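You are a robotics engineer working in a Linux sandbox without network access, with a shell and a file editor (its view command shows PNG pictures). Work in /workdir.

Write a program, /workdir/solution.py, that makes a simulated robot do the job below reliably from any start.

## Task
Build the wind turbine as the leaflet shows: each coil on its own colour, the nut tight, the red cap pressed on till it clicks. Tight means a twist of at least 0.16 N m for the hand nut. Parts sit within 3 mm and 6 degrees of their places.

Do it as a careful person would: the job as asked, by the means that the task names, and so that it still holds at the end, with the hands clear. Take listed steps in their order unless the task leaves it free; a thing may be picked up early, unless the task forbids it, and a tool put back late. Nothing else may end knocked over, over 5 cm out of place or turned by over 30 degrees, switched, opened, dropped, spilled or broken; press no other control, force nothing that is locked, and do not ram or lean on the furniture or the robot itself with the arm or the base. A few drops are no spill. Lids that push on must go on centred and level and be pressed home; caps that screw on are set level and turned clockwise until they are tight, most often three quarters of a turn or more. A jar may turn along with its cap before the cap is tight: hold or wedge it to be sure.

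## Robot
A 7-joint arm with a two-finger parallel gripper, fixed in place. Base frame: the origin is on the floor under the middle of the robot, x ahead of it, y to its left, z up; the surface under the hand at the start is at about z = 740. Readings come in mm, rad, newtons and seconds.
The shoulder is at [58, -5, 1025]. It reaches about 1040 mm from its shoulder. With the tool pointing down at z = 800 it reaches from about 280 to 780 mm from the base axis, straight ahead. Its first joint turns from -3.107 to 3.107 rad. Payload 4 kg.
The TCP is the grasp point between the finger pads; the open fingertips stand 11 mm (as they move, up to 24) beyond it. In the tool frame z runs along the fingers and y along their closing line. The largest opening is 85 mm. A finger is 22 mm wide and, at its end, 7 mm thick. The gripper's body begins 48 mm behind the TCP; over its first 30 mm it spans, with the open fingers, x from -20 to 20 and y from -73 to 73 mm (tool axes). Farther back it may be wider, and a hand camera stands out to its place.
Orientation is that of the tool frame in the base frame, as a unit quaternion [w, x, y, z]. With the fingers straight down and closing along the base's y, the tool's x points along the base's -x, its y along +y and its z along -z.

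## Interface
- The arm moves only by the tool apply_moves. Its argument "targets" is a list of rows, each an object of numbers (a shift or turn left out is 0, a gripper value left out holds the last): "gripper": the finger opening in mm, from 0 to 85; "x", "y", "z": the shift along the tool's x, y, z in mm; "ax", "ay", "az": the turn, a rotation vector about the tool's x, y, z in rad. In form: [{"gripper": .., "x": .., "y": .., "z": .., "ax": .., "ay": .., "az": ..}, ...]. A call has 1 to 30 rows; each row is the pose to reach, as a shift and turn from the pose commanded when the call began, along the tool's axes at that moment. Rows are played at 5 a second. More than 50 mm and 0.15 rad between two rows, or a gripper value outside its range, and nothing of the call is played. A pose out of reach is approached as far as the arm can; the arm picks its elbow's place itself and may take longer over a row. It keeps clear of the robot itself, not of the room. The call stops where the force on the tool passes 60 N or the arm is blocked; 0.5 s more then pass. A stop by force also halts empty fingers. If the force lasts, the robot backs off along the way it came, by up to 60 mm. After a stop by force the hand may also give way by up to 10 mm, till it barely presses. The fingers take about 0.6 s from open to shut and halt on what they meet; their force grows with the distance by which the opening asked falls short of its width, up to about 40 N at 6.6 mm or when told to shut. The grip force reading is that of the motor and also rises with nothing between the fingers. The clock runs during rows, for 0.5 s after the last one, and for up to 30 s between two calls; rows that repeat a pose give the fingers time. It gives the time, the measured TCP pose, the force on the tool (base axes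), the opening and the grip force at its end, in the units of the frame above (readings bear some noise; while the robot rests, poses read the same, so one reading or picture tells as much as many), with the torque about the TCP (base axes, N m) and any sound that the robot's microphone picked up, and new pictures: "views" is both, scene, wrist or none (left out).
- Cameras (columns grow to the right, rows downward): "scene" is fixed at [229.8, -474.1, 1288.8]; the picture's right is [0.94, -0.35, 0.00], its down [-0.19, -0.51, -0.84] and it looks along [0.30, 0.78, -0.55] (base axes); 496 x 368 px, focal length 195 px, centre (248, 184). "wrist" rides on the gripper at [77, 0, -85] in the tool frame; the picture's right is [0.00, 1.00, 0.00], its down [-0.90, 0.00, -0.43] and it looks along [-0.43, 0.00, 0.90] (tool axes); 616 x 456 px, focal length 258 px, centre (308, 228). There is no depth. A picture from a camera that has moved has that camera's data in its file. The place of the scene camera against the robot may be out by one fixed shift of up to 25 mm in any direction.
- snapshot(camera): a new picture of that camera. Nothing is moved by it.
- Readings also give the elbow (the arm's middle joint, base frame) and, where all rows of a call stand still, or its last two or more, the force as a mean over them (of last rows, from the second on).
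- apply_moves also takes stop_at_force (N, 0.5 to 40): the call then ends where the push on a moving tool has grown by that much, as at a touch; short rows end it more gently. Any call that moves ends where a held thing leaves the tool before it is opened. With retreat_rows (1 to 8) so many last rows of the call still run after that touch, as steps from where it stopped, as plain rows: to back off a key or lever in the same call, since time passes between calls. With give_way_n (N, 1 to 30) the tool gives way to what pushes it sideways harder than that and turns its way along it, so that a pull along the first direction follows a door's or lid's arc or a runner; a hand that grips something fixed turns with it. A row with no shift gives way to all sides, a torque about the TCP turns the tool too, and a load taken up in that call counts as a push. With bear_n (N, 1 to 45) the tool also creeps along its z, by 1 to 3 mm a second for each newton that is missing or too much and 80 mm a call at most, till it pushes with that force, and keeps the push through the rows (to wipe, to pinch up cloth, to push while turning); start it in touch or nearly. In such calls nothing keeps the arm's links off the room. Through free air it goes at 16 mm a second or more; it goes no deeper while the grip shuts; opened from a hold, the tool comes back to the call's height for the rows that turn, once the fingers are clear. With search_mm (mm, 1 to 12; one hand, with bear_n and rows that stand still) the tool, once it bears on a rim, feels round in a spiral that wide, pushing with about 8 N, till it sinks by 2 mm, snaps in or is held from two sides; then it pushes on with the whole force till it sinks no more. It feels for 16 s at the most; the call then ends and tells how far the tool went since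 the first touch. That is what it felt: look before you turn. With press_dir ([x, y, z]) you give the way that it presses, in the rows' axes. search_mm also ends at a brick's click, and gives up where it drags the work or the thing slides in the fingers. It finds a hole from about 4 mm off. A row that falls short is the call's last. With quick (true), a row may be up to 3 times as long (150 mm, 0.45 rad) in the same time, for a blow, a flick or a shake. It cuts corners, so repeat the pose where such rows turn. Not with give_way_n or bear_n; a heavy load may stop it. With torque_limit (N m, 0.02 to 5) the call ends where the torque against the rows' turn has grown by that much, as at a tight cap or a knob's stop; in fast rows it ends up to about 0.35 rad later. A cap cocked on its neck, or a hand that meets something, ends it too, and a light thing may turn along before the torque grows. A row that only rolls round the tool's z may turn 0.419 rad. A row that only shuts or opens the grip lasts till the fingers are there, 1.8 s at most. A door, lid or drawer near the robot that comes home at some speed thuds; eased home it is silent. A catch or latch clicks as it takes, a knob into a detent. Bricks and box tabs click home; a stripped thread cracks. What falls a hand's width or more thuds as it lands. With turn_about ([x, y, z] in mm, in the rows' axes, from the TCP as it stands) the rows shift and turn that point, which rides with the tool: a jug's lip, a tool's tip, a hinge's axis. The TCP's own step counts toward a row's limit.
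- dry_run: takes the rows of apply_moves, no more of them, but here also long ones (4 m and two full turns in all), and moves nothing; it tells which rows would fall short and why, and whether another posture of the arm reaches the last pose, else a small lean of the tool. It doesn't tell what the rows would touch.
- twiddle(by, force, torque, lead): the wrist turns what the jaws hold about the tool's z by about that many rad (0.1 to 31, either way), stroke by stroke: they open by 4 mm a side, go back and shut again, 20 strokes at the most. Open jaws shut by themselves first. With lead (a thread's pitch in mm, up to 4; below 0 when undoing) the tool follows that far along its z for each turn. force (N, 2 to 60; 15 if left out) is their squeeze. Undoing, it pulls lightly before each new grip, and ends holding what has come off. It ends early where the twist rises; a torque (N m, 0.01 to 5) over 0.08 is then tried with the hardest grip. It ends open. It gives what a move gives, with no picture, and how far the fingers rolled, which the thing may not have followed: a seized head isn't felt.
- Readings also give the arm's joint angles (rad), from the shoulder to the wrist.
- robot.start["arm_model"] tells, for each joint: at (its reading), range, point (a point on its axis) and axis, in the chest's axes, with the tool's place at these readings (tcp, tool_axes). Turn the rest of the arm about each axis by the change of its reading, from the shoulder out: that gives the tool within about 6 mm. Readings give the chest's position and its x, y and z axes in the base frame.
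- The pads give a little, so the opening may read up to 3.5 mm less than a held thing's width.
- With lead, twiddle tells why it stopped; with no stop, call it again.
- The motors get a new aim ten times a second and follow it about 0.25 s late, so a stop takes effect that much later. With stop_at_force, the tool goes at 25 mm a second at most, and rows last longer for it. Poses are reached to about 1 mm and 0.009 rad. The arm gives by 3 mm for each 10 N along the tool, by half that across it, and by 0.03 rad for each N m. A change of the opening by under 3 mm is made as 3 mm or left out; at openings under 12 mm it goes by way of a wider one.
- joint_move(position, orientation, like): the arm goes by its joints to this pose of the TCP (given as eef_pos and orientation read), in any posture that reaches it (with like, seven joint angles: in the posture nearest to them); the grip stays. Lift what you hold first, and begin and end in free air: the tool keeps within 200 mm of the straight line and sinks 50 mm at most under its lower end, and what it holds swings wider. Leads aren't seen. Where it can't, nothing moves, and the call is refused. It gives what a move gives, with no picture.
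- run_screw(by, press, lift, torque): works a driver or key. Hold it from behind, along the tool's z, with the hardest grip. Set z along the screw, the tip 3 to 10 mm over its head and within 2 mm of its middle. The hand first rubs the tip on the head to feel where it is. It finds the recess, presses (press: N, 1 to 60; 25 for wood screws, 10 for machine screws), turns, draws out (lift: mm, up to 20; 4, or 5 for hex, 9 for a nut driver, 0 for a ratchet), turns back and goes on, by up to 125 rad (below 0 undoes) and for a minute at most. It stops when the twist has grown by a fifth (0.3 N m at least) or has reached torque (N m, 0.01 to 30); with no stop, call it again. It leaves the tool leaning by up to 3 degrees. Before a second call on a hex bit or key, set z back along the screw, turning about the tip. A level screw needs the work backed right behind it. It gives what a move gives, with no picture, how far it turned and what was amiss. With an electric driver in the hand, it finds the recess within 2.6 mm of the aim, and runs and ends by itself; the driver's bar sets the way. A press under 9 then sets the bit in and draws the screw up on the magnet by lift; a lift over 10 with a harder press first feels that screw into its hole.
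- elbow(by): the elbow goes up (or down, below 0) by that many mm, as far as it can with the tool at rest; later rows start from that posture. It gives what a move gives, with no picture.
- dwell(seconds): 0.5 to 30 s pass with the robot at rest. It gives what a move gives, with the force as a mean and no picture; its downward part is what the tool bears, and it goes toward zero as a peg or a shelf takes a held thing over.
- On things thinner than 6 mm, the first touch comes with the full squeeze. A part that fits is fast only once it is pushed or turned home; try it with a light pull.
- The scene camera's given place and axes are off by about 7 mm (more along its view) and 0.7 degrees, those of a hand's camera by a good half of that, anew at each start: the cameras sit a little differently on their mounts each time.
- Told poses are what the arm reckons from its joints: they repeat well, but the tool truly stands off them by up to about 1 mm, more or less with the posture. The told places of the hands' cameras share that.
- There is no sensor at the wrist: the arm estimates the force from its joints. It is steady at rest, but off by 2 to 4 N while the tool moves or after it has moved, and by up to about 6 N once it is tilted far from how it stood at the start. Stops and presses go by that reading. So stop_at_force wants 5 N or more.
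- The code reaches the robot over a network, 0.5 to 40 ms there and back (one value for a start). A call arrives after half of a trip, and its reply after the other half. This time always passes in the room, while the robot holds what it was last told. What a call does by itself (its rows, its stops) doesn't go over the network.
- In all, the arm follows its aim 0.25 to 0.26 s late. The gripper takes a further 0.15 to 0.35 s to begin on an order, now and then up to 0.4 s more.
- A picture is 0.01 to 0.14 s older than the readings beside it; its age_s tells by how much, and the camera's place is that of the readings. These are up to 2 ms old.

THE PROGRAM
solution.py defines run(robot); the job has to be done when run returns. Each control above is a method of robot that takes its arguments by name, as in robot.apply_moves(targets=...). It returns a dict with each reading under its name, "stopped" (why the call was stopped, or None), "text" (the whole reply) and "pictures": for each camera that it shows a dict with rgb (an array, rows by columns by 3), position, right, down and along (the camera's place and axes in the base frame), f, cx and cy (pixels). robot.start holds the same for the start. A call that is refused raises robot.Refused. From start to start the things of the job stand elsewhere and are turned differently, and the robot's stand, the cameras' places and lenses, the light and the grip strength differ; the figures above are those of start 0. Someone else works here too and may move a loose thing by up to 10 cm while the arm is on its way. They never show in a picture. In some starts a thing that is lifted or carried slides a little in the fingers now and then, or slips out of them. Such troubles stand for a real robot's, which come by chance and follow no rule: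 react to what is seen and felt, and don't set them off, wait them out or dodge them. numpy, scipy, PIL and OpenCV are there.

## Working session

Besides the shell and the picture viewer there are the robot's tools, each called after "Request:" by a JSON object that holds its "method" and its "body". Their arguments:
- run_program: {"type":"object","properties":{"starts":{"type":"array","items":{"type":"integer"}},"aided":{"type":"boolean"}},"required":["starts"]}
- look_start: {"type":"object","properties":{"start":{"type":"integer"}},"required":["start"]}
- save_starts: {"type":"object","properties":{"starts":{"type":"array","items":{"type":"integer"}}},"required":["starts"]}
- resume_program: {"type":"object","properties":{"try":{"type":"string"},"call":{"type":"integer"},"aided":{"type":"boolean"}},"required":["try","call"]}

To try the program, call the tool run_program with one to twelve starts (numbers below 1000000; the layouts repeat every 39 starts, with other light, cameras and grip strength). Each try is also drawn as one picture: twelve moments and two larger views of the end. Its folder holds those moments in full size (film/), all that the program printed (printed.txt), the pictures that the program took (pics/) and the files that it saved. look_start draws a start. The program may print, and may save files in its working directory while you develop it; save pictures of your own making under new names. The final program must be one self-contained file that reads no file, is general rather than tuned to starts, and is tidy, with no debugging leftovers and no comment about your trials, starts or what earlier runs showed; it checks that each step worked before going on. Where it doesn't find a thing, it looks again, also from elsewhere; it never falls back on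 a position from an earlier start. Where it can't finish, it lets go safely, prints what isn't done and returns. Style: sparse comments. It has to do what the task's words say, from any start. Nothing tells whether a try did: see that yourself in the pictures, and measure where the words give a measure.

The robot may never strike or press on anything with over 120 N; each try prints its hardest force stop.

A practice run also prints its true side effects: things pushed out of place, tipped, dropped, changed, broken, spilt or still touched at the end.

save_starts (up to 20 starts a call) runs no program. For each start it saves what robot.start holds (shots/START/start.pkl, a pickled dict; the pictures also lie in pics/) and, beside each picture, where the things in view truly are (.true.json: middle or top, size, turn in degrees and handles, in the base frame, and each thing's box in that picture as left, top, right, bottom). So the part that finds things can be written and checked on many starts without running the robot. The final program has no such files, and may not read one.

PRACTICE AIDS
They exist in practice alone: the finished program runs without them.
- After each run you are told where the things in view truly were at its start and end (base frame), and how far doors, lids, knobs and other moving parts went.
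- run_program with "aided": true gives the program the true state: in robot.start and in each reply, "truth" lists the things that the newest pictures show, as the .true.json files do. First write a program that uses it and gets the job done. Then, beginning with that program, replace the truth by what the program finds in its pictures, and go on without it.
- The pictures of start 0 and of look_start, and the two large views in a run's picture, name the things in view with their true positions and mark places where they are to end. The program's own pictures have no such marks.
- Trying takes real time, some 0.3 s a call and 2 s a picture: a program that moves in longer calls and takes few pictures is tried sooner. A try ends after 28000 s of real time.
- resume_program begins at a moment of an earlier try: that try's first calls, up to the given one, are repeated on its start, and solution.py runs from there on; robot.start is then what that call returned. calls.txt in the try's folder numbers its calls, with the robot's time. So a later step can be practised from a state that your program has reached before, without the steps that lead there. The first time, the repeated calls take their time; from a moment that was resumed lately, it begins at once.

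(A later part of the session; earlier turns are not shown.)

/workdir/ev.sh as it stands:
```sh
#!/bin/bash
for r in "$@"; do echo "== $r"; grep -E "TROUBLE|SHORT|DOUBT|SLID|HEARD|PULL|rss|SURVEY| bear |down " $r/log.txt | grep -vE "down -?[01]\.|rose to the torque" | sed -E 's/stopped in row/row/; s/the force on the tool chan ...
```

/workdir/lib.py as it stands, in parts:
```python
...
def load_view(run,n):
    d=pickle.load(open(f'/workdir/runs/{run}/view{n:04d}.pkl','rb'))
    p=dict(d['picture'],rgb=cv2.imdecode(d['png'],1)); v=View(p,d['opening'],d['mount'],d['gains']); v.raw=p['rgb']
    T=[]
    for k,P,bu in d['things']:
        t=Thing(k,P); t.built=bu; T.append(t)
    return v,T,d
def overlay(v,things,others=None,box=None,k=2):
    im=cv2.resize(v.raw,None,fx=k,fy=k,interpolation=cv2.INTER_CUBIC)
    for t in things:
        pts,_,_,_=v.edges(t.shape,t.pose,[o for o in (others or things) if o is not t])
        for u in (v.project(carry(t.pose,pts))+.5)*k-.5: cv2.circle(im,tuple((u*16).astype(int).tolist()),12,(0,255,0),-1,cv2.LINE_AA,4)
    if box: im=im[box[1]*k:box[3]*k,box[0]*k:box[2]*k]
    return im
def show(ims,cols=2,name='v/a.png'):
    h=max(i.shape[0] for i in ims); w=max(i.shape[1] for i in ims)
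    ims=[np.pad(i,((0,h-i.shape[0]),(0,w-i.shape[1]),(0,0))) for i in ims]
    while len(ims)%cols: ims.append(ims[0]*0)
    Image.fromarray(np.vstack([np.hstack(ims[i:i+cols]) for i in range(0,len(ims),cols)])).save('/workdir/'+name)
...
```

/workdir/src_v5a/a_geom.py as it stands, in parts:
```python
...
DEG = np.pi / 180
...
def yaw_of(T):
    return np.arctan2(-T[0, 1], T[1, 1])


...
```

Request:
{"method": "run_program", "body": {"starts": [20,21,22,23,24,25,26,27]}}

```text
start 20: the program ran to its end; ended at 1401 s after 645 calls; force stops 0; side effects: none; picture: runs/024_start20/film.png
truly, at the start (base frame, mm): turbine base middle [583.0, 54.0, 864.0], turned -90.0 degrees; red coil middle [368.0, 146.0, 748.0], turned 144.0 degrees; yellow coil middle [453.0, 237.0, 748.0], turned 86.0 degrees; blue coil middle [369.0, 81.0, 748.0], turned -153.0 degrees; red coil middle [374.0, 364.0, 748.0], turned -128.0 degrees; yellow coil middle [374.0, -1.0, 748.0], turned 146.0 degrees; blue coil middle [447.0, 321.0, 748.0], turned 47.0 degrees; ball bearing middle [453.0, 162.0, 746.0], turned 147.0 degrees; magnet disc middle [600.0, 265.0, 753.0], turned -78.0 degrees; wind scoop middle [443.0, -70.0, 775.0], turned -94.0 degrees; wind scoop middle [363.0, -154.0, 775.0], turned -101.0 degrees; wind scoop middle [376.0, -306.0, 775.0], turned -134.0 degrees; wind scoop middle [529.0, -375.0, 775.0], turned -34.0 degrees; wind scoop middle [450.0, -160.0, 775.0], turned -84.0 degrees; wind scoop middle [625.0, -416.0, 775.0], turned 32.0 degrees; pegged disc middle [610.0, -160.0, 751.0], turned -50.0 degrees
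truly, at the end (base frame, mm): turbine base middle [583.0, 54.0, 864.0], turned -91.0 degrees; ball bearing middle [576.0, 54.0, 942.0], turned -163.0 degrees; magnet disc middle [576.0, 54.0, 793.0], turned -90.0 degrees; wind scoop middle [539.0, 20.0, 888.0], turned -149.0 degrees; wind scoop middle [587.0, 5.0, 823.0], turned -90.0 degrees; wind scoop middle [528.0, 69.0, 823.0], turned 150.0 degrees; wind scoop middle [625.0, 40.0, 888.0], turned -30.0 degrees; pegged disc middle [576.0, 54.0, 859.0], turned 150.0 degrees; cover disc middle [575.0, 54.0, 924.0], turned 31.0 degrees; brass collar middle [576.0, 54.0, 954.0], turned -13.0 degrees; hand nut middle [576.0, 54.0, 968.0], turned 44.0 degrees; rain cap middle [576.0, 54.0, 988.0], turned 64.0 degrees
The turbine is built.

start 21: the program ran to its end; ended at 841 s after 417 calls; force stops 0; side effects: none; picture: runs/024_start21/film.png
truly, at the start (base frame, mm): turbine base middle [643.0, 153.0, 864.0], turned -89.0 degrees; red coil middle [515.0, 581.0, 748.0], turned -22.0 degrees; yellow coil middle [450.0, 252.0, 748.0], turned -91.0 degrees; blue coil middle [500.0, 182.0, 748.0], turned -171.0 degrees; red coil middle [531.0, 292.0, 748.0], turned -106.0 degrees; yellow coil middle [431.0, 114.0, 748.0], turned 65.0 degrees; blue coil middle [469.0, 356.0, 748.0], turned -107.0 degrees; ball bearing middle [394.0, 355.0, 746.0], turned 72.0 degrees; magnet disc middle [674.0, 382.0, 753.0], turned -76.0 degrees; wind scoop middle [419.0, 1.0, 775.0], turned 166.0 degrees; wind scoop middle [434.0, -83.0, 775.0], turned -87.0 degrees; wind scoop middle [465.0, -175.0, 775.0], turned 9.0 degrees; wind scoop middle [507.0, 18.0, 775.0], turned -82.0 degrees; wind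 scoop middle [496.0, -85.0, 775.0], turned -91.0 degrees; wind scoop middle [632.0, -321.0, 775.0], turned -13.0 degrees; pegged disc middle [660.0, -60.0, 751.0], turned -50.0 degrees
truly, at the end (base frame, mm): turbine base middle [643.0, 153.0, 864.0], turned -89.0 degrees; ball bearing middle [637.0, 152.0, 942.0], turned 3.0 degrees; magnet disc middle [637.0, 153.0, 793.0], turned -90.0 degrees; wind scoop middle [686.0, 139.0, 888.0], turned -30.0 degrees; wind scoop middle [600.0, 119.0, 888.0], turned -149.0 degrees; wind scoop middle [589.0, 168.0, 823.0], turned 151.0 degrees; wind scoop middle [649.0, 104.0, 823.0], turned -90.0 degrees; pegged disc middle [637.0, 153.0, 859.0], turned 151.0 degrees; cover disc middle [637.0, 153.0, 924.0], turned 151.0 degrees; hand nut middle [636.0, 153.0, 968.0], turned -168.0 degrees; rain cap middle [636.0, 153.0, 988.0], turned 178.0 degrees
The turbine is built.

start 22: the program ran to its end; ended at 1217 s after 562 calls; force stops 0; side effects: none; picture: runs/024_start22/film.png
truly, at the start (base frame, mm): turbine base middle [647.0, 50.0, 864.0], turned -90.0 degrees; red coil middle [442.0, 264.0, 748.0], turned 159.0 degrees; yellow coil middle [506.0, 13.0, 748.0], turned -102.0 degrees; blue coil middle [423.0, 199.0, 748.0], turned -59.0 degrees; red coil middle [422.0, 378.0, 748.0], turned 20.0 degrees; yellow coil middle [416.0, 55.0, 748.0], turned -85.0 degrees; blue coil middle [534.0, 291.0, 748.0], turned 83.0 degrees; ball bearing middle [490.0, 360.0, 746.0], turned 1.0 degrees; magnet disc middle [684.0, 258.0, 753.0], turned -74.0 degrees; wind scoop middle [430.0, -86.0, 775.0], turned -117.0 degrees; wind scoop middle [511.0, -129.0, 775.0], turned -95.0 degrees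; wind scoop middle [455.0, -425.0, 775.0], turned -116.0 degrees; wind scoop middle [516.0, -262.0, 775.0], turned -44.0 degrees; wind scoop middle [538.0, -402.0, 775.0], turned 147.0 degrees; wind scoop middle [661.0, -405.0, 775.0], turned 25.0 degrees; pegged disc middle [677.0, -156.0, 751.0], turned 110.0 degrees
truly, at the end (base frame, mm): turbine base middle [647.0, 50.0, 864.0], turned -90.0 degrees; ball bearing middle [640.0, 50.0, 942.0], turned 4.0 degrees; magnet disc middle [640.0, 50.0, 793.0], turned -91.0 degrees; wind scoop middle [688.0, 34.0, 888.0], turned -31.0 degrees; wind scoop middle [592.0, 66.0, 823.0], turned 149.0 degrees; wind scoop middle [650.0, 0.0, 823.0], turned -90.0 degrees; wind scoop middle [603.0, 17.0, 888.0], turned -151.0 degrees; pegged disc middle [640.0, 50.0, 859.0], turned -91.0 degrees; cover disc middle [640.0, 50.0, 924.0], turned 149.0 degrees; hand nut middle [640.0, 50.0, 968.0], turned -121.0 degrees; rain cap middle [640.0, 50.0, 988.0], turned -64.0 degrees
The turbine is built.

start 23: the program ran to its end; ended at 820 s after 402 calls; force stops 0; side effects: none; picture: runs/024_start23/film.png
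truly, at the start (base frame, mm): turbine base middle [587.0, 26.0, 864.0], turned -88.0 degrees; red coil middle [411.0, 122.0, 748.0], turned -136.0 degrees; yellow coil middle [453.0, -4.0, 748.0], turned -180.0 degrees; blue coil middle [408.0, 53.0, 748.0], turned 16.0 degrees; red coil middle [379.0, 337.0, 748.0], turned -21.0 degrees; yellow coil middle [389.0, 198.0, 748.0], turned -65.0 degrees; blue coil middle [459.0, 291.0, 748.0], turned 109.0 degrees; ball bearing middle [375.0, 412.0, 746.0], turned 165.0 degrees; magnet disc middle [642.0, 247.0, 753.0], turned -77.0 degrees; wind scoop middle [375.0, -44.0, 775.0], turned -84.0 degrees; wind scoop middle [394.0, -235.0, 775.0], turned -111.0 degrees; wind scoop middle [480.0, -394.0, 775.0], turned 12.0 degrees; wind scoop middle [624.0, -384.0, 775.0], turned -32.0 degrees; wind scoop middle [459.0, -197.0, 775.0], turned -93.0 degrees; wind scoop middle [390.0, -375.0, 775.0], turned 6.0 degrees; pegged disc middle [602.0, -210.0, 751.0], turned 13.0 degrees
truly, at the end (base frame, mm): turbine base middle [587.0, 26.0, 864.0], turned -88.0 degrees; ball bearing middle [581.0, 26.0, 942.0], turned 96.0 degrees; magnet disc middle [580.0, 25.0, 793.0], turned -88.0 degrees; wind scoop middle [545.0, -9.0, 888.0], turned -149.0 degrees; wind scoop middle [532.0, 39.0, 823.0], turned 152.0 degrees; wind scoop middle [593.0, -23.0, 823.0], turned -88.0 degrees; pegged disc middle [581.0, 26.0, 859.0], turned 32.0 degrees; cover disc middle [580.0, 26.0, 924.0], turned 151.0 degrees; hand nut middle [580.0, 26.0, 968.0], turned -93.0 degrees; rain cap middle [580.0, 26.0, 988.0], turned -57.0 degrees
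The turbine is built.

start 24: the program ran to its end; ended at 1110 s after 529 calls; force stops 0; side effects: none; picture: runs/024_start24/film.png
truly, at the start (base frame, mm): turbine base middle [697.0, 100.0, 864.0], turned -90.0 degrees; red coil middle [569.0, 382.0, 748.0], turned -9.0 degrees; yellow coil middle [600.0, 227.0, 748.0], turned 22.0 degrees; blue coil middle [503.0, 183.0, 748.0], turned 70.0 degrees; red coil middle [474.0, 308.0, 748.0], turned -107.0 degrees; yellow coil middle [501.0, 121.0, 748.0], turned 167.0 degrees; blue coil middle [538.0, 252.0, 748.0], turned -101.0 degrees; ball bearing middle [516.0, 441.0, 746.0], turned -62.0 degrees; magnet disc middle [744.0, 310.0, 753.0], turned -84.0 degrees; wind scoop middle [446.0, 20.0, 775.0], turned 148.0 degrees; wind scoop middle [460.0, -102.0, 775.0], turned -95.0 degrees; wind scoop middle [546.0, -331.0, 775.0], turned 113.0 degrees; wind scoop middle [523.0, -55.0, 775.0], turned -95.0 degrees; wind scoop middle [554.0, -200.0, 775.0], turned -74.0 degrees; wind scoop middle [666.0, -306.0, 775.0], turned -32.0 degrees; pegged disc middle [719.0, -122.0, 751.0], turned -28.0 degrees
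truly, at the end (base frame, mm): turbine base middle [698.0, 69.0, 864.0], turned -92.0 degrees; ball bearing middle [691.0, 69.0, 942.0], turned -123.0 degrees; magnet disc middle [692.0, 69.0, 793.0], turned 27.0 degrees; wind scoop middle [644.0, 86.0, 823.0], turned 148.0 degrees; wind scoop middle [683.0, 119.0, 888.0], turned 87.0 degrees; pegged disc middle [692.0, 69.0, 859.0], turned 27.0 degrees; cover disc middle [691.0, 68.0, 924.0], turned 27.0 degrees; hand nut middle [691.0, 69.0, 968.0], turned 147.0 degrees; rain cap middle [691.0, 69.0, 988.0], turned 168.0 degrees
The turbine is built.

start 25: the program ran to its end; ended at 834 s after 414 calls; force stops 0; side effects: none; picture: runs/024_start25/film.png
truly, at the start (base frame, mm): turbine base middle [547.0, 100.0, 864.0], turned -90.0 degrees; red coil middle [325.0, 349.0, 748.0], turned -126.0 degrees; yellow coil middle [430.0, 338.0, 748.0], turned -72.0 degrees; blue coil middle [350.0, 139.0, 748.0], turned -89.0 degrees; red coil middle [358.0, 256.0, 748.0], turned -77.0 degrees; yellow coil middle [345.0, 53.0, 748.0], turned 88.0 degrees; blue coil middle [284.0, 211.0, 748.0], turned 44.0 degrees; ball bearing middle [295.0, 114.0, 746.0], turned -163.0 degrees; magnet disc middle [585.0, 322.0, 753.0], turned -72.0 degrees; wind scoop middle [340.0, -38.0, 775.0], turned 117.0 degrees; wind scoop middle [314.0, -154.0, 775.0], turned -101.0 degrees; wind scoop middle [352.0, -232.0, 775.0], turned -3.0 degrees; wind scoop middle [408.0, -16.0, 775.0], turned -88.0 degrees; wind scoop middle [741.0, -200.0, 775.0], turned 83.0 degrees; wind scoop middle [390.0, -344.0, 775.0], turned -157.0 degrees; pegged disc middle [560.0, -110.0, 751.0], turned -50.0 degrees
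truly, at the end (base frame, mm): turbine base middle [547.0, 100.0, 864.0], turned -90.0 degrees; ball bearing middle [540.0, 100.0, 942.0], turned -104.0 degrees; magnet disc middle [540.0, 100.0, 793.0], turned -91.0 degrees; wind scoop middle [503.0, 66.0, 888.0], turned -151.0 degrees; wind scoop middle [589.0, 84.0, 888.0], turned -31.0 degrees; wind scoop middle [551.0, 51.0, 823.0], turned -91.0 degrees; pegged disc middle [540.0, 100.0, 859.0], turned 149.0 degrees; cover disc middle [540.0, 100.0, 924.0], turned 29.0 degrees; hand nut middle [540.0, 100.0, 968.0], turned -25.0 degrees; rain cap middle [540.0, 100.0, 988.0], turned 159.0 degrees
The turbine is built.

start 26: the program ran to its end; ended at 980 s after 453 calls; force stops 0; side effects: none; picture: runs/024_start26/film.png
truly, at the start (base frame, mm): turbine base middle [597.0, 150.0, 864.0], turned -90.0 degrees; red coil middle [491.0, 465.0, 748.0], turned 4.0 degrees; yellow coil middle [416.0, 94.0, 748.0], turned -89.0 degrees; blue coil middle [377.0, 209.0, 748.0], turned -20.0 degrees; red coil middle [430.0, 369.0, 748.0], turned -105.0 degrees; yellow coil middle [356.0, 98.0, 748.0], turned -35.0 degrees; blue coil middle [431.0, 442.0, 748.0], turned 63.0 degrees; ball bearing middle [455.0, 301.0, 746.0], turned -87.0 degrees; magnet disc middle [624.0, 372.0, 753.0], turned -86.0 degrees; wind scoop middle [373.0, 14.0, 775.0], turned -86.0 degrees; wind scoop middle [400.0, -95.0, 775.0], turned 140.0 degrees; wind scoop middle [365.0, -200.0, 775.0], turned -93.0 degrees; wind scoop middle [453.0, -1.0, 775.0], turned -91.0 degrees; wind scoop middle [391.0, -306.0, 775.0], turned -8.0 degrees; wind scoop middle [689.0, -254.0, 775.0], turned 100.0 degrees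; pegged disc middle [610.0, -60.0, 751.0], turned -50.0 degrees
truly, at the end (base frame, mm): turbine base middle [597.0, 150.0, 864.0], turned -90.0 degrees; ball bearing middle [590.0, 150.0, 942.0], turned -47.0 degrees; magnet disc middle [591.0, 150.0, 793.0], turned -90.0 degrees; wind scoop middle [580.0, 200.0, 888.0], turned 90.0 degrees; wind scoop middle [554.0, 116.0, 888.0], turned -150.0 degrees; wind scoop middle [543.0, 165.0, 823.0], turned 150.0 degrees; pegged disc middle [591.0, 150.0, 859.0], turned -90.0 degrees; cover disc middle [591.0, 150.0, 924.0], turned 150.0 degrees; hand nut middle [590.0, 150.0, 968.0], turned -157.0 degrees; rain cap middle [590.0, 150.0, 988.0], turned -60.0 degrees
The turbine is built.

start 27: the program ran to its end; ended at 911 s after 445 calls; force stops 0; side effects: none; picture: runs/024_start27/film.png
truly, at the start (base frame, mm): turbine base middle [685.0, -20.0, 864.0], turned -90.0 degrees; red coil middle [526.0, 98.0, 748.0], turned -60.0 degrees; yellow coil middle [503.0, -1.0, 748.0], turned -89.0 degrees; blue coil middle [454.0, 62.0, 748.0], turned -138.0 degrees; red coil middle [455.0, 125.0, 748.0], turned 165.0 degrees; yellow coil middle [448.0, -18.0, 748.0], turned -85.0 degrees; blue coil middle [533.0, 258.0, 748.0], turned -128.0 degrees; ball bearing middle [440.0, 253.0, 746.0], turned 27.0 degrees; magnet disc middle [679.0, 208.0, 753.0], turned -74.0 degrees; wind scoop middle [436.0, -117.0, 775.0], turned -12.0 degrees; wind scoop middle [385.0, -354.0, 775.0], turned 75.0 degrees; wind scoop middle [460.0, -369.0, 775.0], turned 121.0 degrees; wind scoop middle [551.0, -159.0, 775.0], turned -87.0 degrees; wind scoop middle [478.0, -182.0, 775.0], turned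 173.0 degrees; wind scoop middle [558.0, -443.0, 775.0], turned 77.0 degrees; pegged disc middle [675.0, -282.0, 751.0], turned -86.0 degrees
truly, at the end (base frame, mm): turbine base middle [649.0, -86.0, 864.0], turned -89.0 degrees; ball bearing middle [643.0, -87.0, 942.0], turned -61.0 degrees; magnet disc middle [643.0, -87.0, 793.0], turned -89.0 degrees; wind scoop middle [692.0, -100.0, 888.0], turned -28.0 degrees; wind scoop middle [655.0, -135.0, 823.0], turned -88.0 degrees; wind scoop middle [607.0, -122.0, 888.0], turned -149.0 degrees; pegged disc middle [643.0, -86.0, 859.0], turned 152.0 degrees; cover disc middle [643.0, -86.0, 924.0], turned -88.0 degrees; hand nut middle [642.0, -86.0, 968.0], turned 116.0 degrees; rain cap middle [642.0, -86.0, 988.0], turned -98.0 degrees
The turbine is built.
```

```bash
cd /workdir; ./ev.sh runs/024*; cat ends.py; OMP_NUM_THREADS=1 python3 ends.py runs/024*
```

```text
== runs/024_start20
[37] SURVEY missing {}
[77] SHORT row 5: the held thing left the tool
[77] TROUBLE the blue coil did not come up 
[111] SURVEY missing {}
[169] HEARD thud
[169] SHORT row 4: the held thing left the tool
[169] TROUBLE row 4: the held thing left the tool
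[213] SURVEY missing {}
[221] SHORT row 5: the held thing left the tool
[221] TROUBLE the red coil did not come up 
[254] SURVEY missing {}
[335]    hold [-0.02, -0.3, 9.81, -0.0, 0.0, -0.0] 0.64 64 6.1 SLID
[375]    down 2.5 [-0.8  1.5  2.9] [-0.38, 0.31, 2.49, 0.02, -0.17, 0.09]
[376]    hold [1.23, 0.06, 1.76, 0.0, -0.0, 0.0] 0.77 144 26.0 SLID
[439] SHORT row 5: the held thing left the tool
[439] TROUBLE the cover disc did not come up 
[476] SURVEY missing {}
[488] HEARD thud
[488] SHORT row 4: the held thing left the tool
[488] TROUBLE row 4: the held thing left the tool
[530] SURVEY missing {}
[597] SHORT row 13: force
[597]    down 8.46 [ 0.  -0.8  2.1] [1.18, 0.1, 8.46, -0.07, -0.16, -0.21]
[613] SHORT row 16: the torque grew by the amount asked
[631]    down 2.33 [-1.5 -0.9  5.8] [0.25, -0.08, 2.33, 0.11, -0.21, 0.05]
[633]    bear 18 {} [ 575.78   54.24 1004.37] [-2.7 -1.3 18.5] .0001, 1.0]]
[638] SHORT row 6: force
[639] HEARD snap
[639]    bear 45 {} [ 575.28   54.14 1021.97] [-10.9  -0.1  44. ] .0001, 1.0]] | heard: snap
[645] rss MB 357 cpu 157
== runs/024_start21
[37] SURVEY missing {}
[353] SHORT row 5: force
[353]    down 27.6 [-0.5  0.8 -0.1] [0.32, 0.07, 27.6, -0.25, -0.19, 0.03]
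[358] SHORT row 6: force
[359] SHORT row 6: it sank and bears again, or is held from two sides
[359]    bear 8 S [636.4  152.5  995.65] [-0.2  0.6 -0.3] topped in row 6: it sank and bears again, 
[361] SHORT row 4: force
[361]    down 9.04 [ 0.1  0.7 -0.7] [-1.48, -0.71, 9.04, 0.17, -0.25, 0.0]
[377] SHORT row 10: the torque grew by the amount asked
[410]    down 2.29 [-1.   0.5  3.8] [-0.41, 0.53, 2.29, 0.05, -0.26, 0.03]
[412] HEARD snap
[412]    bear 18 {} [ 636.2   152.28 1004.48] [-5.3 -0.3 17.6] .0002, 1.0]] | heard: snap
[417] rss MB 285 cpu 63
== runs/024_start22
[37] SURVEY missing {}
[180]    hold [0.02, -0.32, 6.31, 0.0, 0.0, 0.0] 0.69 59 6.1 SLID
[238] SHORT row 6: force
[238]    down 9.85 [0.4 0.4 0.2] [-0.11, 0.29, 9.83, -0.08, -0.19, -0.11]
[243] SHORT row 6: force
[244]    bear 8 S [639.96  58.   892.2 ] [2.6 0.9 5.8] 1.0]]
[246] SHORT row 3: force
[246]    down 8.05 [ 1.2  1.5 -0.5] [-0.07, 0.99, 7.94, -0.78, 0.57, 2.42]
[251] SHORT row 6: force
[252] SHORT row 6: it sank and bears again, or is held from two sides
[252]    bear 8 S [641.39  58.07 892.06] [0.3 1.3 0.3] topped in row 6: it sank and bears again, or 
[254] SHORT row 3: force
[254]    down 8.06 [0.1 1.4 0.5] [0.67, 0.78, 8.01, -0.33, 0.63, -0.09]
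[255]    hold [-1.28, 0.07, -2.4, -0.25, -0.04, 0.26] 0.64 126 25.9 SLID
[259] SHORT row 6: force
[260] SHORT row 6: it sank and bears again, or is held from two sides
[260]    bear 8 S [640.17  57.02 891.87] [2.  0.3 0.5] topped in row 6: it sank and bears again, or 
[262] SHORT row 4: force
[262]    down 10.41 [ 1.  -0.4 -0.2] [0.06, -0.12, 10.44, 0.25, -0.8, -0.54]
[267] SHORT row 6: force
[268]    bear 8 S [641.8   56.89 891.28] [-9.   2.9  7.7] 1.0]]
[270] SHORT row 3: force
[270]    down 10.05 [-1.1  0.8 -0.1] [0.71, 0.12, 10.03, -0.16, 0.07, 0.3]
[271]    hold [0.07, -0.03, -1.02, 0.23, -0.27, -0.07] 0.63 126 25.9 SLID
[273] TROUBLE the pegged disc did not go down 
[275]    hold [0.93, 0.18, 0.93, -0.6, -0.31, 0.14] 0.68 135 25.6 SLID
[281] TROUBLE the pegged disc is not in its place 
[315] SURVEY missing {}
[412] HEARD thud
[412] SHORT row 6: the held thing left the tool
[412] TROUBLE row 6: the held thing left the tool
[419] SHORT he robot's body; short by 31.0 mm and 0.0 rad) | joints allow a turn about the tool's z 
[419] TROUBLE the arm fell short on its way 
[450] SURVEY missing {}
[496] SHORT row 13: force
[496]    down 7.73 [1.2 1.6 2.6] [1.14, 0.99, 7.72, -0.01, -0.44, 0.16]
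[502] SHORT row 14: the torque grew by the amount asked
[515] SHORT row 16: the torque grew by the amount asked
[550]    bear 18 {} [ 640.98   49.5  1002.06] [ 0.5  0.5 16.5] 1.0]]
[555] SHORT row 5: force
[556] HEARD snap
[556]    bear 45 {} [ 640.48   49.5  1021.46] [-7.3  1.4 42.1] .0001, 1.0]] | heard: snap
[562] rss MB 314 cpu 119
== runs/024_start23
[37] SURVEY missing {}
[352] SHORT row 11: force
[352]    down 8.29 [2.9 1.6 3.8] [0.51, 0.76, 8.29, 0.17, 0.12, 0.08]
[362] SHORT row 10: the torque grew by the amount asked
[371] SHORT row 11: the torque grew by the amount asked
[387] SHORT row 7: force
[387]    down 2.77 [-0.6 -0.4  3. ] [-0.25, -0.15, 2.77, 0.09, -0.05, 0.08]
[389]    bear 18 {} [ 580.87   24.9  1002.58] [-2.2  0.8 15.7] 1.0]]
[394] SHORT row 5: force
[395] HEARD snap
[395]    bear 45 {} [ 580.37   24.9  1021.98] [-5.8  2.  43.8] 0]] | heard: snap
[402] rss MB 284 cpu 63
== runs/024_start24
[23] TROUBLE the pictures of the base do not agree 
[58] SURVEY missing {}
[58] PULL [-64.62  -7.04  -0.  ]
[108] SHORT row 5: the held thing left the tool
[108] TROUBLE the blue coil did not come up 
[141] SURVEY missing {'blue coil': 1}
[270] SHORT row 23: force
[270]    down 3.94 [-0.6 -0.2 -2.2] [-0.08, 0.74, 3.93, 0.1, -0.15, 0.02]
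[271]    hold [2.07, 0.16, 2.94, -0.0, 0.0, -0.0] 0.81 183 25.9 SLID
[301]    hold [-0.01, -0.21, 6.3, 0.0, 0.0, -0.0] 0.83 63 6.1 SLID
[478] SHORT row 13: force
[478]    down 9.3 [-0.8  1.6  0.8] [0.08, 0.99, 9.3, 0.19, -0.17, -0.03]
[484] SHORT row 13: the torque grew by the amount asked
[489] SHORT row 5: the torque grew by the amount asked
[498] SHORT row 12: the torque grew by the amount asked
[515]    down 2.7 [-2.7 -0.4  5.2] [0.3, 0.19, 2.7, 0.11, -0.1, 0.03]
[517]    bear 18 {} [ 691.98   68.41 1001.73] [-3.4 -0.2 13.7] 1.0]]
[522] SHORT row 5: force
[523] HEARD snap
[523]    bear 45 {} [ 691.48   68.11 1021.63] [-7.1 -0.7 41.4] .0001, 1.0]] | heard: snap
[529] rss MB 411 cpu 135
== runs/024_start25
[38] SURVEY missing {}
[353] SHORT row 4: force
[353]    down 26.75 [ 0.4 -0.2  0. ] [0.7, 0.51, 26.75, 0.04, -0.05, 0.25]
[358] SHORT row 5: force
[359] SHORT row 6: it sank and bears again, or is held from two sides
[359]    bear 8 S [538.98 100.72 994.64] [ 0.1 -1.3  0.7] topped in row 6: it sank and bears again, 
[361] SHORT row 4: force
[361]    down 8.96 [-0.5 -1.1  1. ] [-0.87, 1.44, 8.96, -0.51, 0.17, -0.32]
[363] SHORT row 6: the torque grew by the amount asked
[366] SHORT row 8: the torque grew by the amount asked
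[377] SHORT row 7: the torque grew by the amount asked
[384] SHORT row 6: the torque grew by the amount asked
[402]    bear 18 {} [ 540.35  101.36 1004.14] [-3.4 -2.1 17.6] .0001, 1.0]]
[407] SHORT row 7: force
[408] HEARD snap
[408]    bear 45 {} [ 540.75  100.76 1021.44] [-9.2 -1.9 44.5] .0002, 1.0]] | heard: snap
[414] rss MB 286 cpu 60
== runs/024_start26
[37] SURVEY missing {}
[181]    hold [0.01, -0.17, 6.4, 0.0, -0.0, -0.0] 0.75 60 6.0 SLID
[233] SHORT row 5: the held thing left the tool
[233] TROUBLE the pegged disc did not come up 
[268] SURVEY missing {}
[399] SHORT row 12: force
[399]    down 9.05 [-0.7  2.4  3. ] [-0.8, 0.75, 9.05, 0.04, 0.16, 0.19]
[409] SHORT row 8: the torque grew by the amount asked
[412] SHORT row 16: the torque grew by the amount asked
[417] SHORT row 9: the torque grew by the amount asked
[422] SHORT row 9: the torque grew by the amount asked
[439]    down 2.51 [-0.4 -0.2  7.8] [-0.42, 0.18, 2.51, -0.11, -0.38, 0.06]
[441]    bear 18 {} [ 591.13  151.05 1004.8 ] [-2.4 -0.8 17.7] .0001, 1.0]]
[446] SHORT row 7: force
[447] HEARD snap
[447]    bear 45 {} [ 591.63  150.75 1022.  ] [-10.2  -2.2  44. ] .0003, 1.0]] | heard: snap
[453] rss MB 325 cpu 111
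== runs/024_start27
[24] TROUBLE the base has been moved 
[62] SURVEY missing {}
[377] SHORT row 5: force
[377]    down 26.05 [-2.   1.7  0.8] [-0.04, 0.5, 26.05, 0.19, -0.3, 0.15]
[382] SHORT row 5: force
[383] SHORT row 6: it sank and bears again, or is held from two sides
[383]    bear 8 S [642.44 -87.58 992.42] [-0.7  0.1  0.4] topped in row 6: it sank and bears again, 
[385] SHORT row 3: force
[385]    down 7.94 [-0.6  0.3 -0.3] [-1.19, 1.6, 7.94, -0.19, -0.03, -0.25]
[397] SHORT row 14: the torque grew by the amount asked
[404] SHORT row 4: the torque grew by the amount asked
[438]    down 2.62 [-1.4  1.7  4.6] [-0.14, -0.12, 2.62, -0.04, -0.19, 0.13]
[440] HEARD snap
[440]    bear 18 {} [ 643.    -87.28 1001.25] [-7.   2.9 17.5] .0001, 1.0]] | heard: snap
[445] rss MB 424 cpu 73
# the end of each try, side by side, cut round the turbine
import sys,glob,json
from PIL import Image,ImageDraw
import numpy as np
ims=[]
for r in sys.argv[1:]:
    f=sorted(glob.glob(r+'/pics/*wrist.png'),key=lambda f:int(f.split('/')[-1].split('_')[0]))[-1]
    im=Image.open(f).convert('RGB').resize((308,228)); ImageDraw.Draw(im).text((3,3),r.split('/')[1],fill=(0,255,0)); ims.append(np.array(im))
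while len(ims)%4: ims.append(ims[0]*0)
Image.fromarray(np.vstack([np.hstack(ims[i:i+4]) for i in range(0,len(ims),4)])).save('v/a.png')
```

View /workdir/v/a.png

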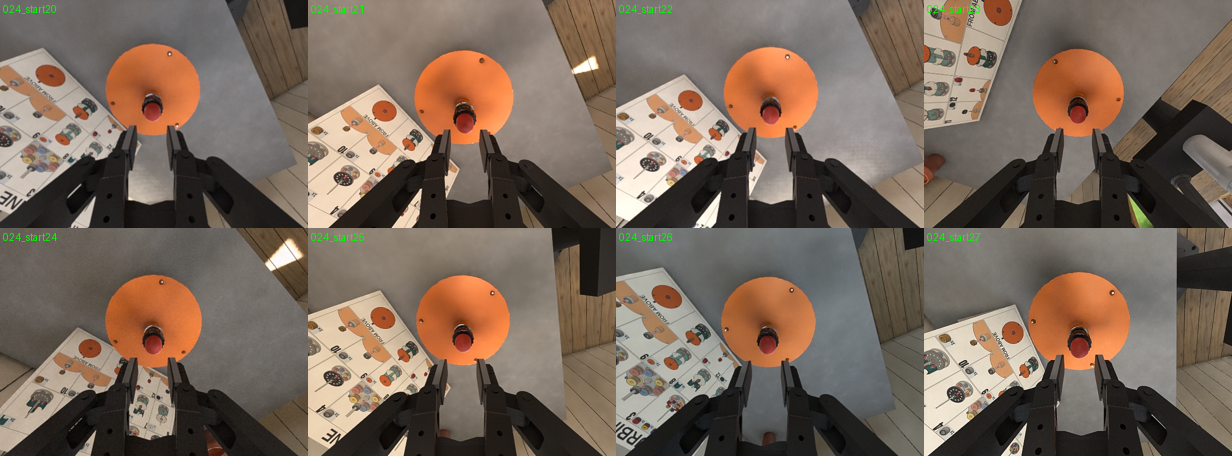

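```bash
cd /workdir; awk -F'[][ ]' '$2>=165 && $2<=345' runs/024_start22/log.txt | grep -v " pic \|found\|CHECKP\|travel" | sed -E 's/ [0-9]+s [0-9]+r\]/]/' | cut -c1-140; awk -F'[][ ]' '$2>=400 && $2<=422' runs/024_start22/log.txt | sed -E 's/ [0-9]+s [0-9]+r\]/]/' | cut -c1-250
```

```text
[166]    down 0.15 [ 0.  -0.3 -2.1] [-0.16, 0.19, 0.13, 0.11, -0.08, 0.08]
[167]    hold [-0.07, 0.05, -0.1, -0.0, 0.0, -0.0] 0.83 178 25.9 
[170]    placed magnet disc [-0.1, -0.03, -0.26, 0.0, 0.0, 0.12] 0.89 198
[170] plan scoop 0 5.6 [0, 0]
[172]    sight scoop [-0.28, 0.06, 0.0, 0.0, 0.0, -0.34] 0.8 116
[174]    sight scoop [0.0, 0.03, 0.0, 0.0, 0.0, 0.04] 0.78 211
[176]    grip 6.1 22.7 [ 0.1 -0.5 -0.4]
[177]    taken [-0.11, -0.45, -0.01, -0.0, -0.0, 0.9] 0.71 56
[180]    track magnet disc [-0.13, -0.07, -0.09, 0.0, 0.0, 0.05] 0.8 91
[180]    hold [0.02, -0.32, 6.31, 0.0, 0.0, 0.0] 0.69 59 6.1 SLID
[182]    down -0.47 [ 1.   0.1 -1. ] [0.73, 0.42, -0.43, 0.26, -0.14, 0.05]
[183]    hold [-0.0, -0.18, -0.14, 0.0, 0.0, -0.0] 0.62 59 6.1 
[186]    placed scoop [0.36, 0.4, 0.35, 0.0, 0.0, 1.23] 0.71 109
[186] plan scoop 0 6.3 [0, 0]
[189]    sight scoop [0.08, 0.85, 0.0, 0.0, 0.0, -0.02] 0.81 113
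[191]    sight scoop [-0.09, -0.02, 0.0, 0.0, 0.0, -0.05] 0.78 205
[193]    grip 6.1 22.9 [-1.1 -1.2 -1.3]
[194]    taken [-0.12, -0.57, 0.02, 0.0, -0.0, -0.42] 0.78 53
[197]    track magnet disc [-0.12, 0.08, 0.18, 0.0, 0.0, 0.36] 0.87 73
[197]    hold [0.0, -0.03, 0.4, 0.0, 0.0, -0.0] 0.86 53 6.1 
[199]    down -0.03 [-0.1  0.5 -0.2] [-0.17, 0.17, -0.11, -0.19, -0.01, -0.28]
[200]    hold [0.0, -0.04, 0.43, 0.0, 0.0, -0.0] 0.79 53 6.1 
[203]    placed scoop [0.11, 0.78, 0.17, 0.0, 0.0, 0.56] 0.83 107
[203] plan scoop 0 7.4 [0, 0]
[205]    sight scoop [-0.1, 0.1, 0.0, 0.0, 0.0, -0.15] 0.83 116
[207]    sight scoop [0.02, 0.08, 0.0, 0.0, 0.0, 0.14] 0.77 209
[209]    grip 6.1 23.2 [-0.2  0.4  0.3]
[210]    taken [0.23, -0.57, 0.0, 0.01, -0.0, 0.69] 0.66 56
[214]    track magnet disc [-0.32, -0.24, 0.07, 0.0, 0.0, -0.28] 0.91 72
[214]    hold [-0.0, 0.09, 0.62, 0.0, 0.0, -0.0] 0.88 56 6.1 
[216]    down -0.24 [-1.1  0.1 -0.3] [0.25, 0.01, -0.25, 0.18, 0.18, -0.12]
[217]    hold [-0.0, 0.13, 0.35, 0.0, 0.0, 0.0] 0.82 56 6.1 
[220]    placed scoop [0.28, 0.09, 0.54, 0.0, 0.0, -0.15] 0.86 104
[220] plan pegged disc 0 15.7 [35, 35]
[223]    track magnet disc [0.35, -0.17, 0.14, 0.0, 0.0, 0.15] 0.99 86
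[226]    sight pegged disc [-0.04, 0.58, 0.0, -0.0, 0.0, 0.25] 0.75 141
[228]    sight pegged disc [-0.02, -0.17, 0.0, -0.0, 0.0, 0.4] 0.77 293
[230]    grip 25.9 18.8 [ 0.5 -0.5  1.5]
[231]    taken [0.26, -0.27, 0.16, -0.2, 0.0, -0.29] 0.8 135
[235]    track magnet disc [0.4, 0.08, -0.01, 0.0, 0.0, -0.02] 1.0 46
[235]    hold [-0.01, -0.08, -0.02, 0.0, 0.0, 0.0] 0.73 135 25.9 
[238] SHORT stopped in row 6: the force on the tool changed by as much as was asked; the commanded pose now lies on the row's line, as far a
[238]    down 9.85 [0.4 0.4 0.2] [-0.11, 0.29, 9.83, -0.08, -0.19, -0.11]
[239]    hold [-0.07, -0.15, -0.1, -0.0, 0.0, -0.0] 0.66 135 25.9 
[241]    track magnet disc [-0.61, 0.23, -0.11, 0.0, 0.0, -0.15] 0.84 45
[241]    hold [-0.06, -0.17, -0.08, -0.0, -0.0, -0.0] 0.64 135 25.9 
[243] SHORT stopped in row 6: the force on the tool changed by as much as was asked; the commanded pose now lies on the row's line, as far a
[244]    bear 8 {'search_mm': 3.5} [639.96  58.   892.2 ] [2.6 0.9 5.8] 1.0]]
[246] SHORT stopped in row 3: the force on the tool changed by as much as was asked; the commanded pose now lies on the row's line, as far a
[246]    down 8.05 [ 1.2  1.5 -0.5] [-0.07, 0.99, 7.94, -0.78, 0.57, 2.42]
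[247]    hold [-0.87, -0.18, -1.2, -0.0, -0.0, -0.0] 0.33 132 25.9 
[249]    track magnet disc [0.33, 0.08, -0.11, 0.0, 0.0, 0.3] 0.83 44
[249]    hold [-0.84, -0.15, -1.17, -0.0, -0.0, -0.0] 0.31 132 25.9 
[251] SHORT stopped in row 6: the force on the tool changed by as much as was asked; the commanded pose now lies on the row's line, as far a
[252] SHORT stopped in row 6: it sank and bears again, or is held from two sides; the commanded pose is now the measured one
[252]    bear 8 {'search_mm': 3.5} [641.39  58.07 892.06] [0.3 1.3 0.3] topped in row 6: it sank and bears again, or is held from two sides;
[254] SHORT stopped in row 3: the force on the tool changed by as much as was asked; the commanded pose now lies on the row's line, as far a
[254]    down 8.06 [0.1 1.4 0.5] [0.67, 0.78, 8.01, -0.33, 0.63, -0.09]
[255]    hold [-1.28, 0.07, -2.4, -0.25, -0.04, 0.26] 0.64 126 25.9 SLID
[257]    track magnet disc [-0.23, 0.09, -0.03, 0.0, 0.0, -0.43] 0.83 46
[257]    hold [0.0, 0.0, 0.0, -0.0, -0.0, -0.0] 0.63 126 25.9 
[259] SHORT stopped in row 6: the force on the tool changed by as much as was asked; the commanded pose now lies on the row's line, as far a
[260] SHORT stopped in row 6: it sank and bears again, or is held from two sides; the commanded pose is now the measured one
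[260]    bear 8 {'search_mm': 3.5} [640.17  57.02 891.87] [2.  0.3 0.5] topped in row 6: it sank and bears again, or is held from two sides;
[262] SHORT stopped in row 4: the force on the tool changed by as much as was asked; the commanded pose now lies on the row's line, as far a
[262]    down 10.41 [ 1.  -0.4 -0.2] [0.06, -0.12, 10.44, 0.25, -0.8, -0.54]
[263]    hold [-0.18, -0.19, -0.27, 1.13, -0.37, 0.28] 0.65 127 25.9 
[265]    track magnet disc [0.1, -0.02, -0.07, 0.0, 0.0, -0.42] 0.88 46
[265]    hold [-0.19, -0.19, -0.23, 1.23, -0.41, 0.42] 0.63 128 25.9 
[267] SHORT stopped in row 6: the force on the tool changed by as much as was asked; the commanded pose now lies on the row's line, as far a
[268]    bear 8 {'search_mm': 3.5} [641.8   56.89 891.28] [-9.   2.9  7.7] 1.0]]
[270] SHORT stopped in row 3: the force on the tool changed by as much as was asked; the commanded pose now lies on the row's line, as far a
[270]    down 10.05 [-1.1  0.8 -0.1] [0.71, 0.12, 10.03, -0.16, 0.07, 0.3]
[271]    hold [0.07, -0.03, -1.02, 0.23, -0.27, -0.07] 0.63 126 25.9 SLID
[273] TROUBLE the pegged disc did not go down 
[275]    hold [0.93, 0.18, 0.93, -0.6, -0.31, 0.14] 0.68 135 25.6 SLID
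[277]    down 0.56 [ 1.4 -0.6  1.1] [0.91, 0.56, 0.55, -0.06, -0.1, 0.05]
[278]    hold [0.06, -0.02, 0.08, 0.0, -0.0, 0.0] 0.72 135 25.6 
[281]    placed pegged disc [2.2, 1.59, 0.77, 0.0, 0.0, 0.1] 0.66 148
[281] TROUBLE the pegged disc is not in its place 
[302]    track magnet disc [0.35, -0.43, 0.37, 0.0, 0.0, -0.15] 0.9 425
[304]    track magnet disc [0.06, 0.17, 0.14, 0.0, 0.0, -0.04] 0.98 188
[315]    stray pegged disc free 0.97 [565.94 241.28 751.61] 0 -> 0.97 [566.   241.24 751.12] 0 776
[315] SURVEY missing {}
[315] plan pegged disc 0 14.5 [35, 35]
[319]    track magnet disc [0.14, -0.53, 0.1, 0.0, 0.0, -0.08] 1.0 86
[321]    sight pegged disc [0.19, 0.04, 0.0, 0.0, -0.0, 0.04] 0.94 140
[323]    sight pegged disc [-0.09, 0.1, 0.0, -0.0, 0.0, -0.02] 0.84 292
[325]    grip 25.9 18.7 [ 0.9  2.  -0.1]
[326]    taken [0.8, -0.27, -0.88, 0.05, -0.0, 0.07] 0.98 135
[329]    track magnet disc [0.0, 0.3, -0.07, 0.0, 0.0, 0.06] 1.0 41
[329]    hold [-0.08, -0.07, -0.11, 0.0, 0.0, 0.0] 0.82 135 25.9 
[332]    down -0.17 [0.9 1.8 1.1] [0.13, 0.44, -0.17, -0.02, 0.04, -0.16]
[333]    hold [-0.06, -0.07, -0.08, -0.0, 0.0, 0.0] 0.74 135 25.9 
[336]    placed pegged disc [0.31, 0.78, 0.41, 0.0, 0.0, -0.33] 0.87 101
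[336] plan scoop 0 4.8 [0, 0]
[338]    sight scoop [-0.4, 0.31, 0.0, 0.0, 0.0, 0.17] 0.86 116
[340]    sight scoop [0.11, 0.15, 0.0, 0.0, 0.0, 0.03] 0.82 214
[342]    grip 6.1 22.2 [-1.2 -0.9 -0.5]
[343]    taken [-0.05, -0.58, -0.07, 0.0, -0.0, -0.85] 0.77 66
[400]    pic [-0.39, -0.03, 0.1, 0.09, -0.11, -0.08] q [-0.2  0.8 -0.   1.2 -0.6  1.4 -1.2] F [ 0.  -0.2  1.1]
[400]    hold [-0.04, 0.09, -0.06, 0.0, 0.0, 0.0] 0.72 137 25.9 
[403]    pic [-0.38, -0.46, -0.85, 0.07, -0.06, 0.0] q [-0.3  0.8  0.   1.  -0.6  1.6 -1.2] F [-0.3  0.9 -1.3]
[403]    placed cover disc [-0.69, -0.66, -0.33, 0.0, 0.0, -0.34] 0.78 105
[403] CHECKPOINT before bearing
[403] plan bearing 0 12.0 [35, 35]
[403] travel 16 rows to [559.68  38.99 849.47 -98.99  35.  ]
[405]    pic [-0.2, 0.75, 0.24, -0.22, 0.0, 0.06] q [ 0.3  0.9 -0.2  1.4 -0.5  1.  -1.1] F [-0.4 -0.6 -0.4]
[405]    sight bearing [-0.19, 0.12, 0.0, 0.0, 0.0, 0.0] 1.0 56
[407]    pic [-0.2, 0.06, 0.21, -0.24, 0.0, 0.04] q [ 0.3  0.9 -0.2  1.4 -0.6  1.  -1.1] F [-1.8 -1.   0.6]
[407]    sight bearing [-0.03, 0.06, 0.0, 0.0, 0.0, 0.0] 0.99 112
[409]    grip 30.1 19.1 [ 0.2 -0.1 -0.1]
[410]    pic [-0.01, -0.22, -0.06, -0.24, 0.05, 0.03] q [ 0.2  1.  -0.2  1.4 -0.5  0.9 -1. ] F [ 0.2 -0.2 -0.2]
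[410]    taken [-0.22, -0.2, 0.14, -0.0, 0.0, 0.0] 0.98 56
[411] travel 14 rows to [ 576.82    4.35 1025.02 -135.     35.  ]
[412] HEARD thud
[412] SHORT stopped in row 6: the held thing left the tool; the commanded pose is now the measured one
[412] TROUBLE stopped in row 6: the held thing left the tool; the commanded pose is now the measured one 
[413] travel 20 rows to [ 455.52  -46.42 1039.62   46.42  -25.  ]
[415]    pic [-1.49, -0.15, -0.84, -0.13, -0.0, 0.02] q [-1.5  0.2 -0.6  1.7 -0.3  1.   1.1] F [0.5 1.4 0. ]
[416] travel 7 rows to [ 332.71  -19.31 1039.62   19.31  -25.  ]
[418]    pic [0.35, -0.89, 0.48, -0.13, -0.01, 0.03] q [-0.7 -0.2 -0.1  2.1 -0.3  0.8  0.8] F [ 0.1 -0.7 -1.7]
[418] travel 7 rows to [ 332.71   19.31 1039.62  -19.31  -25.  ]
[419] SHORT he robot's body; short by 31.0 mm and 0.0 rad) | joints allow a turn about the tool's z of: [0.0, 0.0] | chest position: [-0.2, 0.2, 1024.9] | chest axes: [[1.0, 0.0, 0.0], [0.0, 1.0, 0.0], [0.0, 0.0, 1.0]]
[419] TROUBLE the arm fell short on its way 
[419] travel 6 rows to [ 428.53  -44.43 1039.62   44.43  -25.  ]
[421]    pic [-0.48, -0.09, -0.38, -0.15, -0.01, 0.01] q [-0.9  0.1  0.2  1.8 -0.5  1.   1.3] F [ 0.8  0.3 -0.7]
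[421] travel 9 rows to [ 310.06   -9.28 1039.62    9.28  -25.  ]
```

```bash
cd /workdir; grep "found pegged" runs/024_start22/log.txt; cat > t16.py <<'E'
from lib import *
run='024_start22'
ims=[]
for n in (228,231,239,247,323,326):
    v,T,d=load_view(run,n); p=[t for t in T if t.kind=='pegged disc'][0]
    print(n,p.at,yaw_of(p.pose)/DEG)
    ims.append(overlay(v,[p],T,box=(110,60,500,400),k=2))
show(ims,3)
E
OMP_NUM_THREADS=1 python3 t16.py
```

```text
[37 91s 98r]    found pegged disc [ 677.77 -156.8   739.62] 50.3 0.95
[315 655s 961r]    found pegged disc [566.   241.24 739.62] -38.5 0
228 [ 677.73 -156.22  739.62] 170.50319974726892
231 [ 677.74 -156.32  739.96] 171.06746423290008
239 [640.87  49.35 858.13] 30.062149028534318
247 [639.75  49.68 856.07] 32.47180211158498
323 [566.19 241.28 739.62] 81.53544177355136
326 [567.4  241.63 739.68] 81.7810934401571
```

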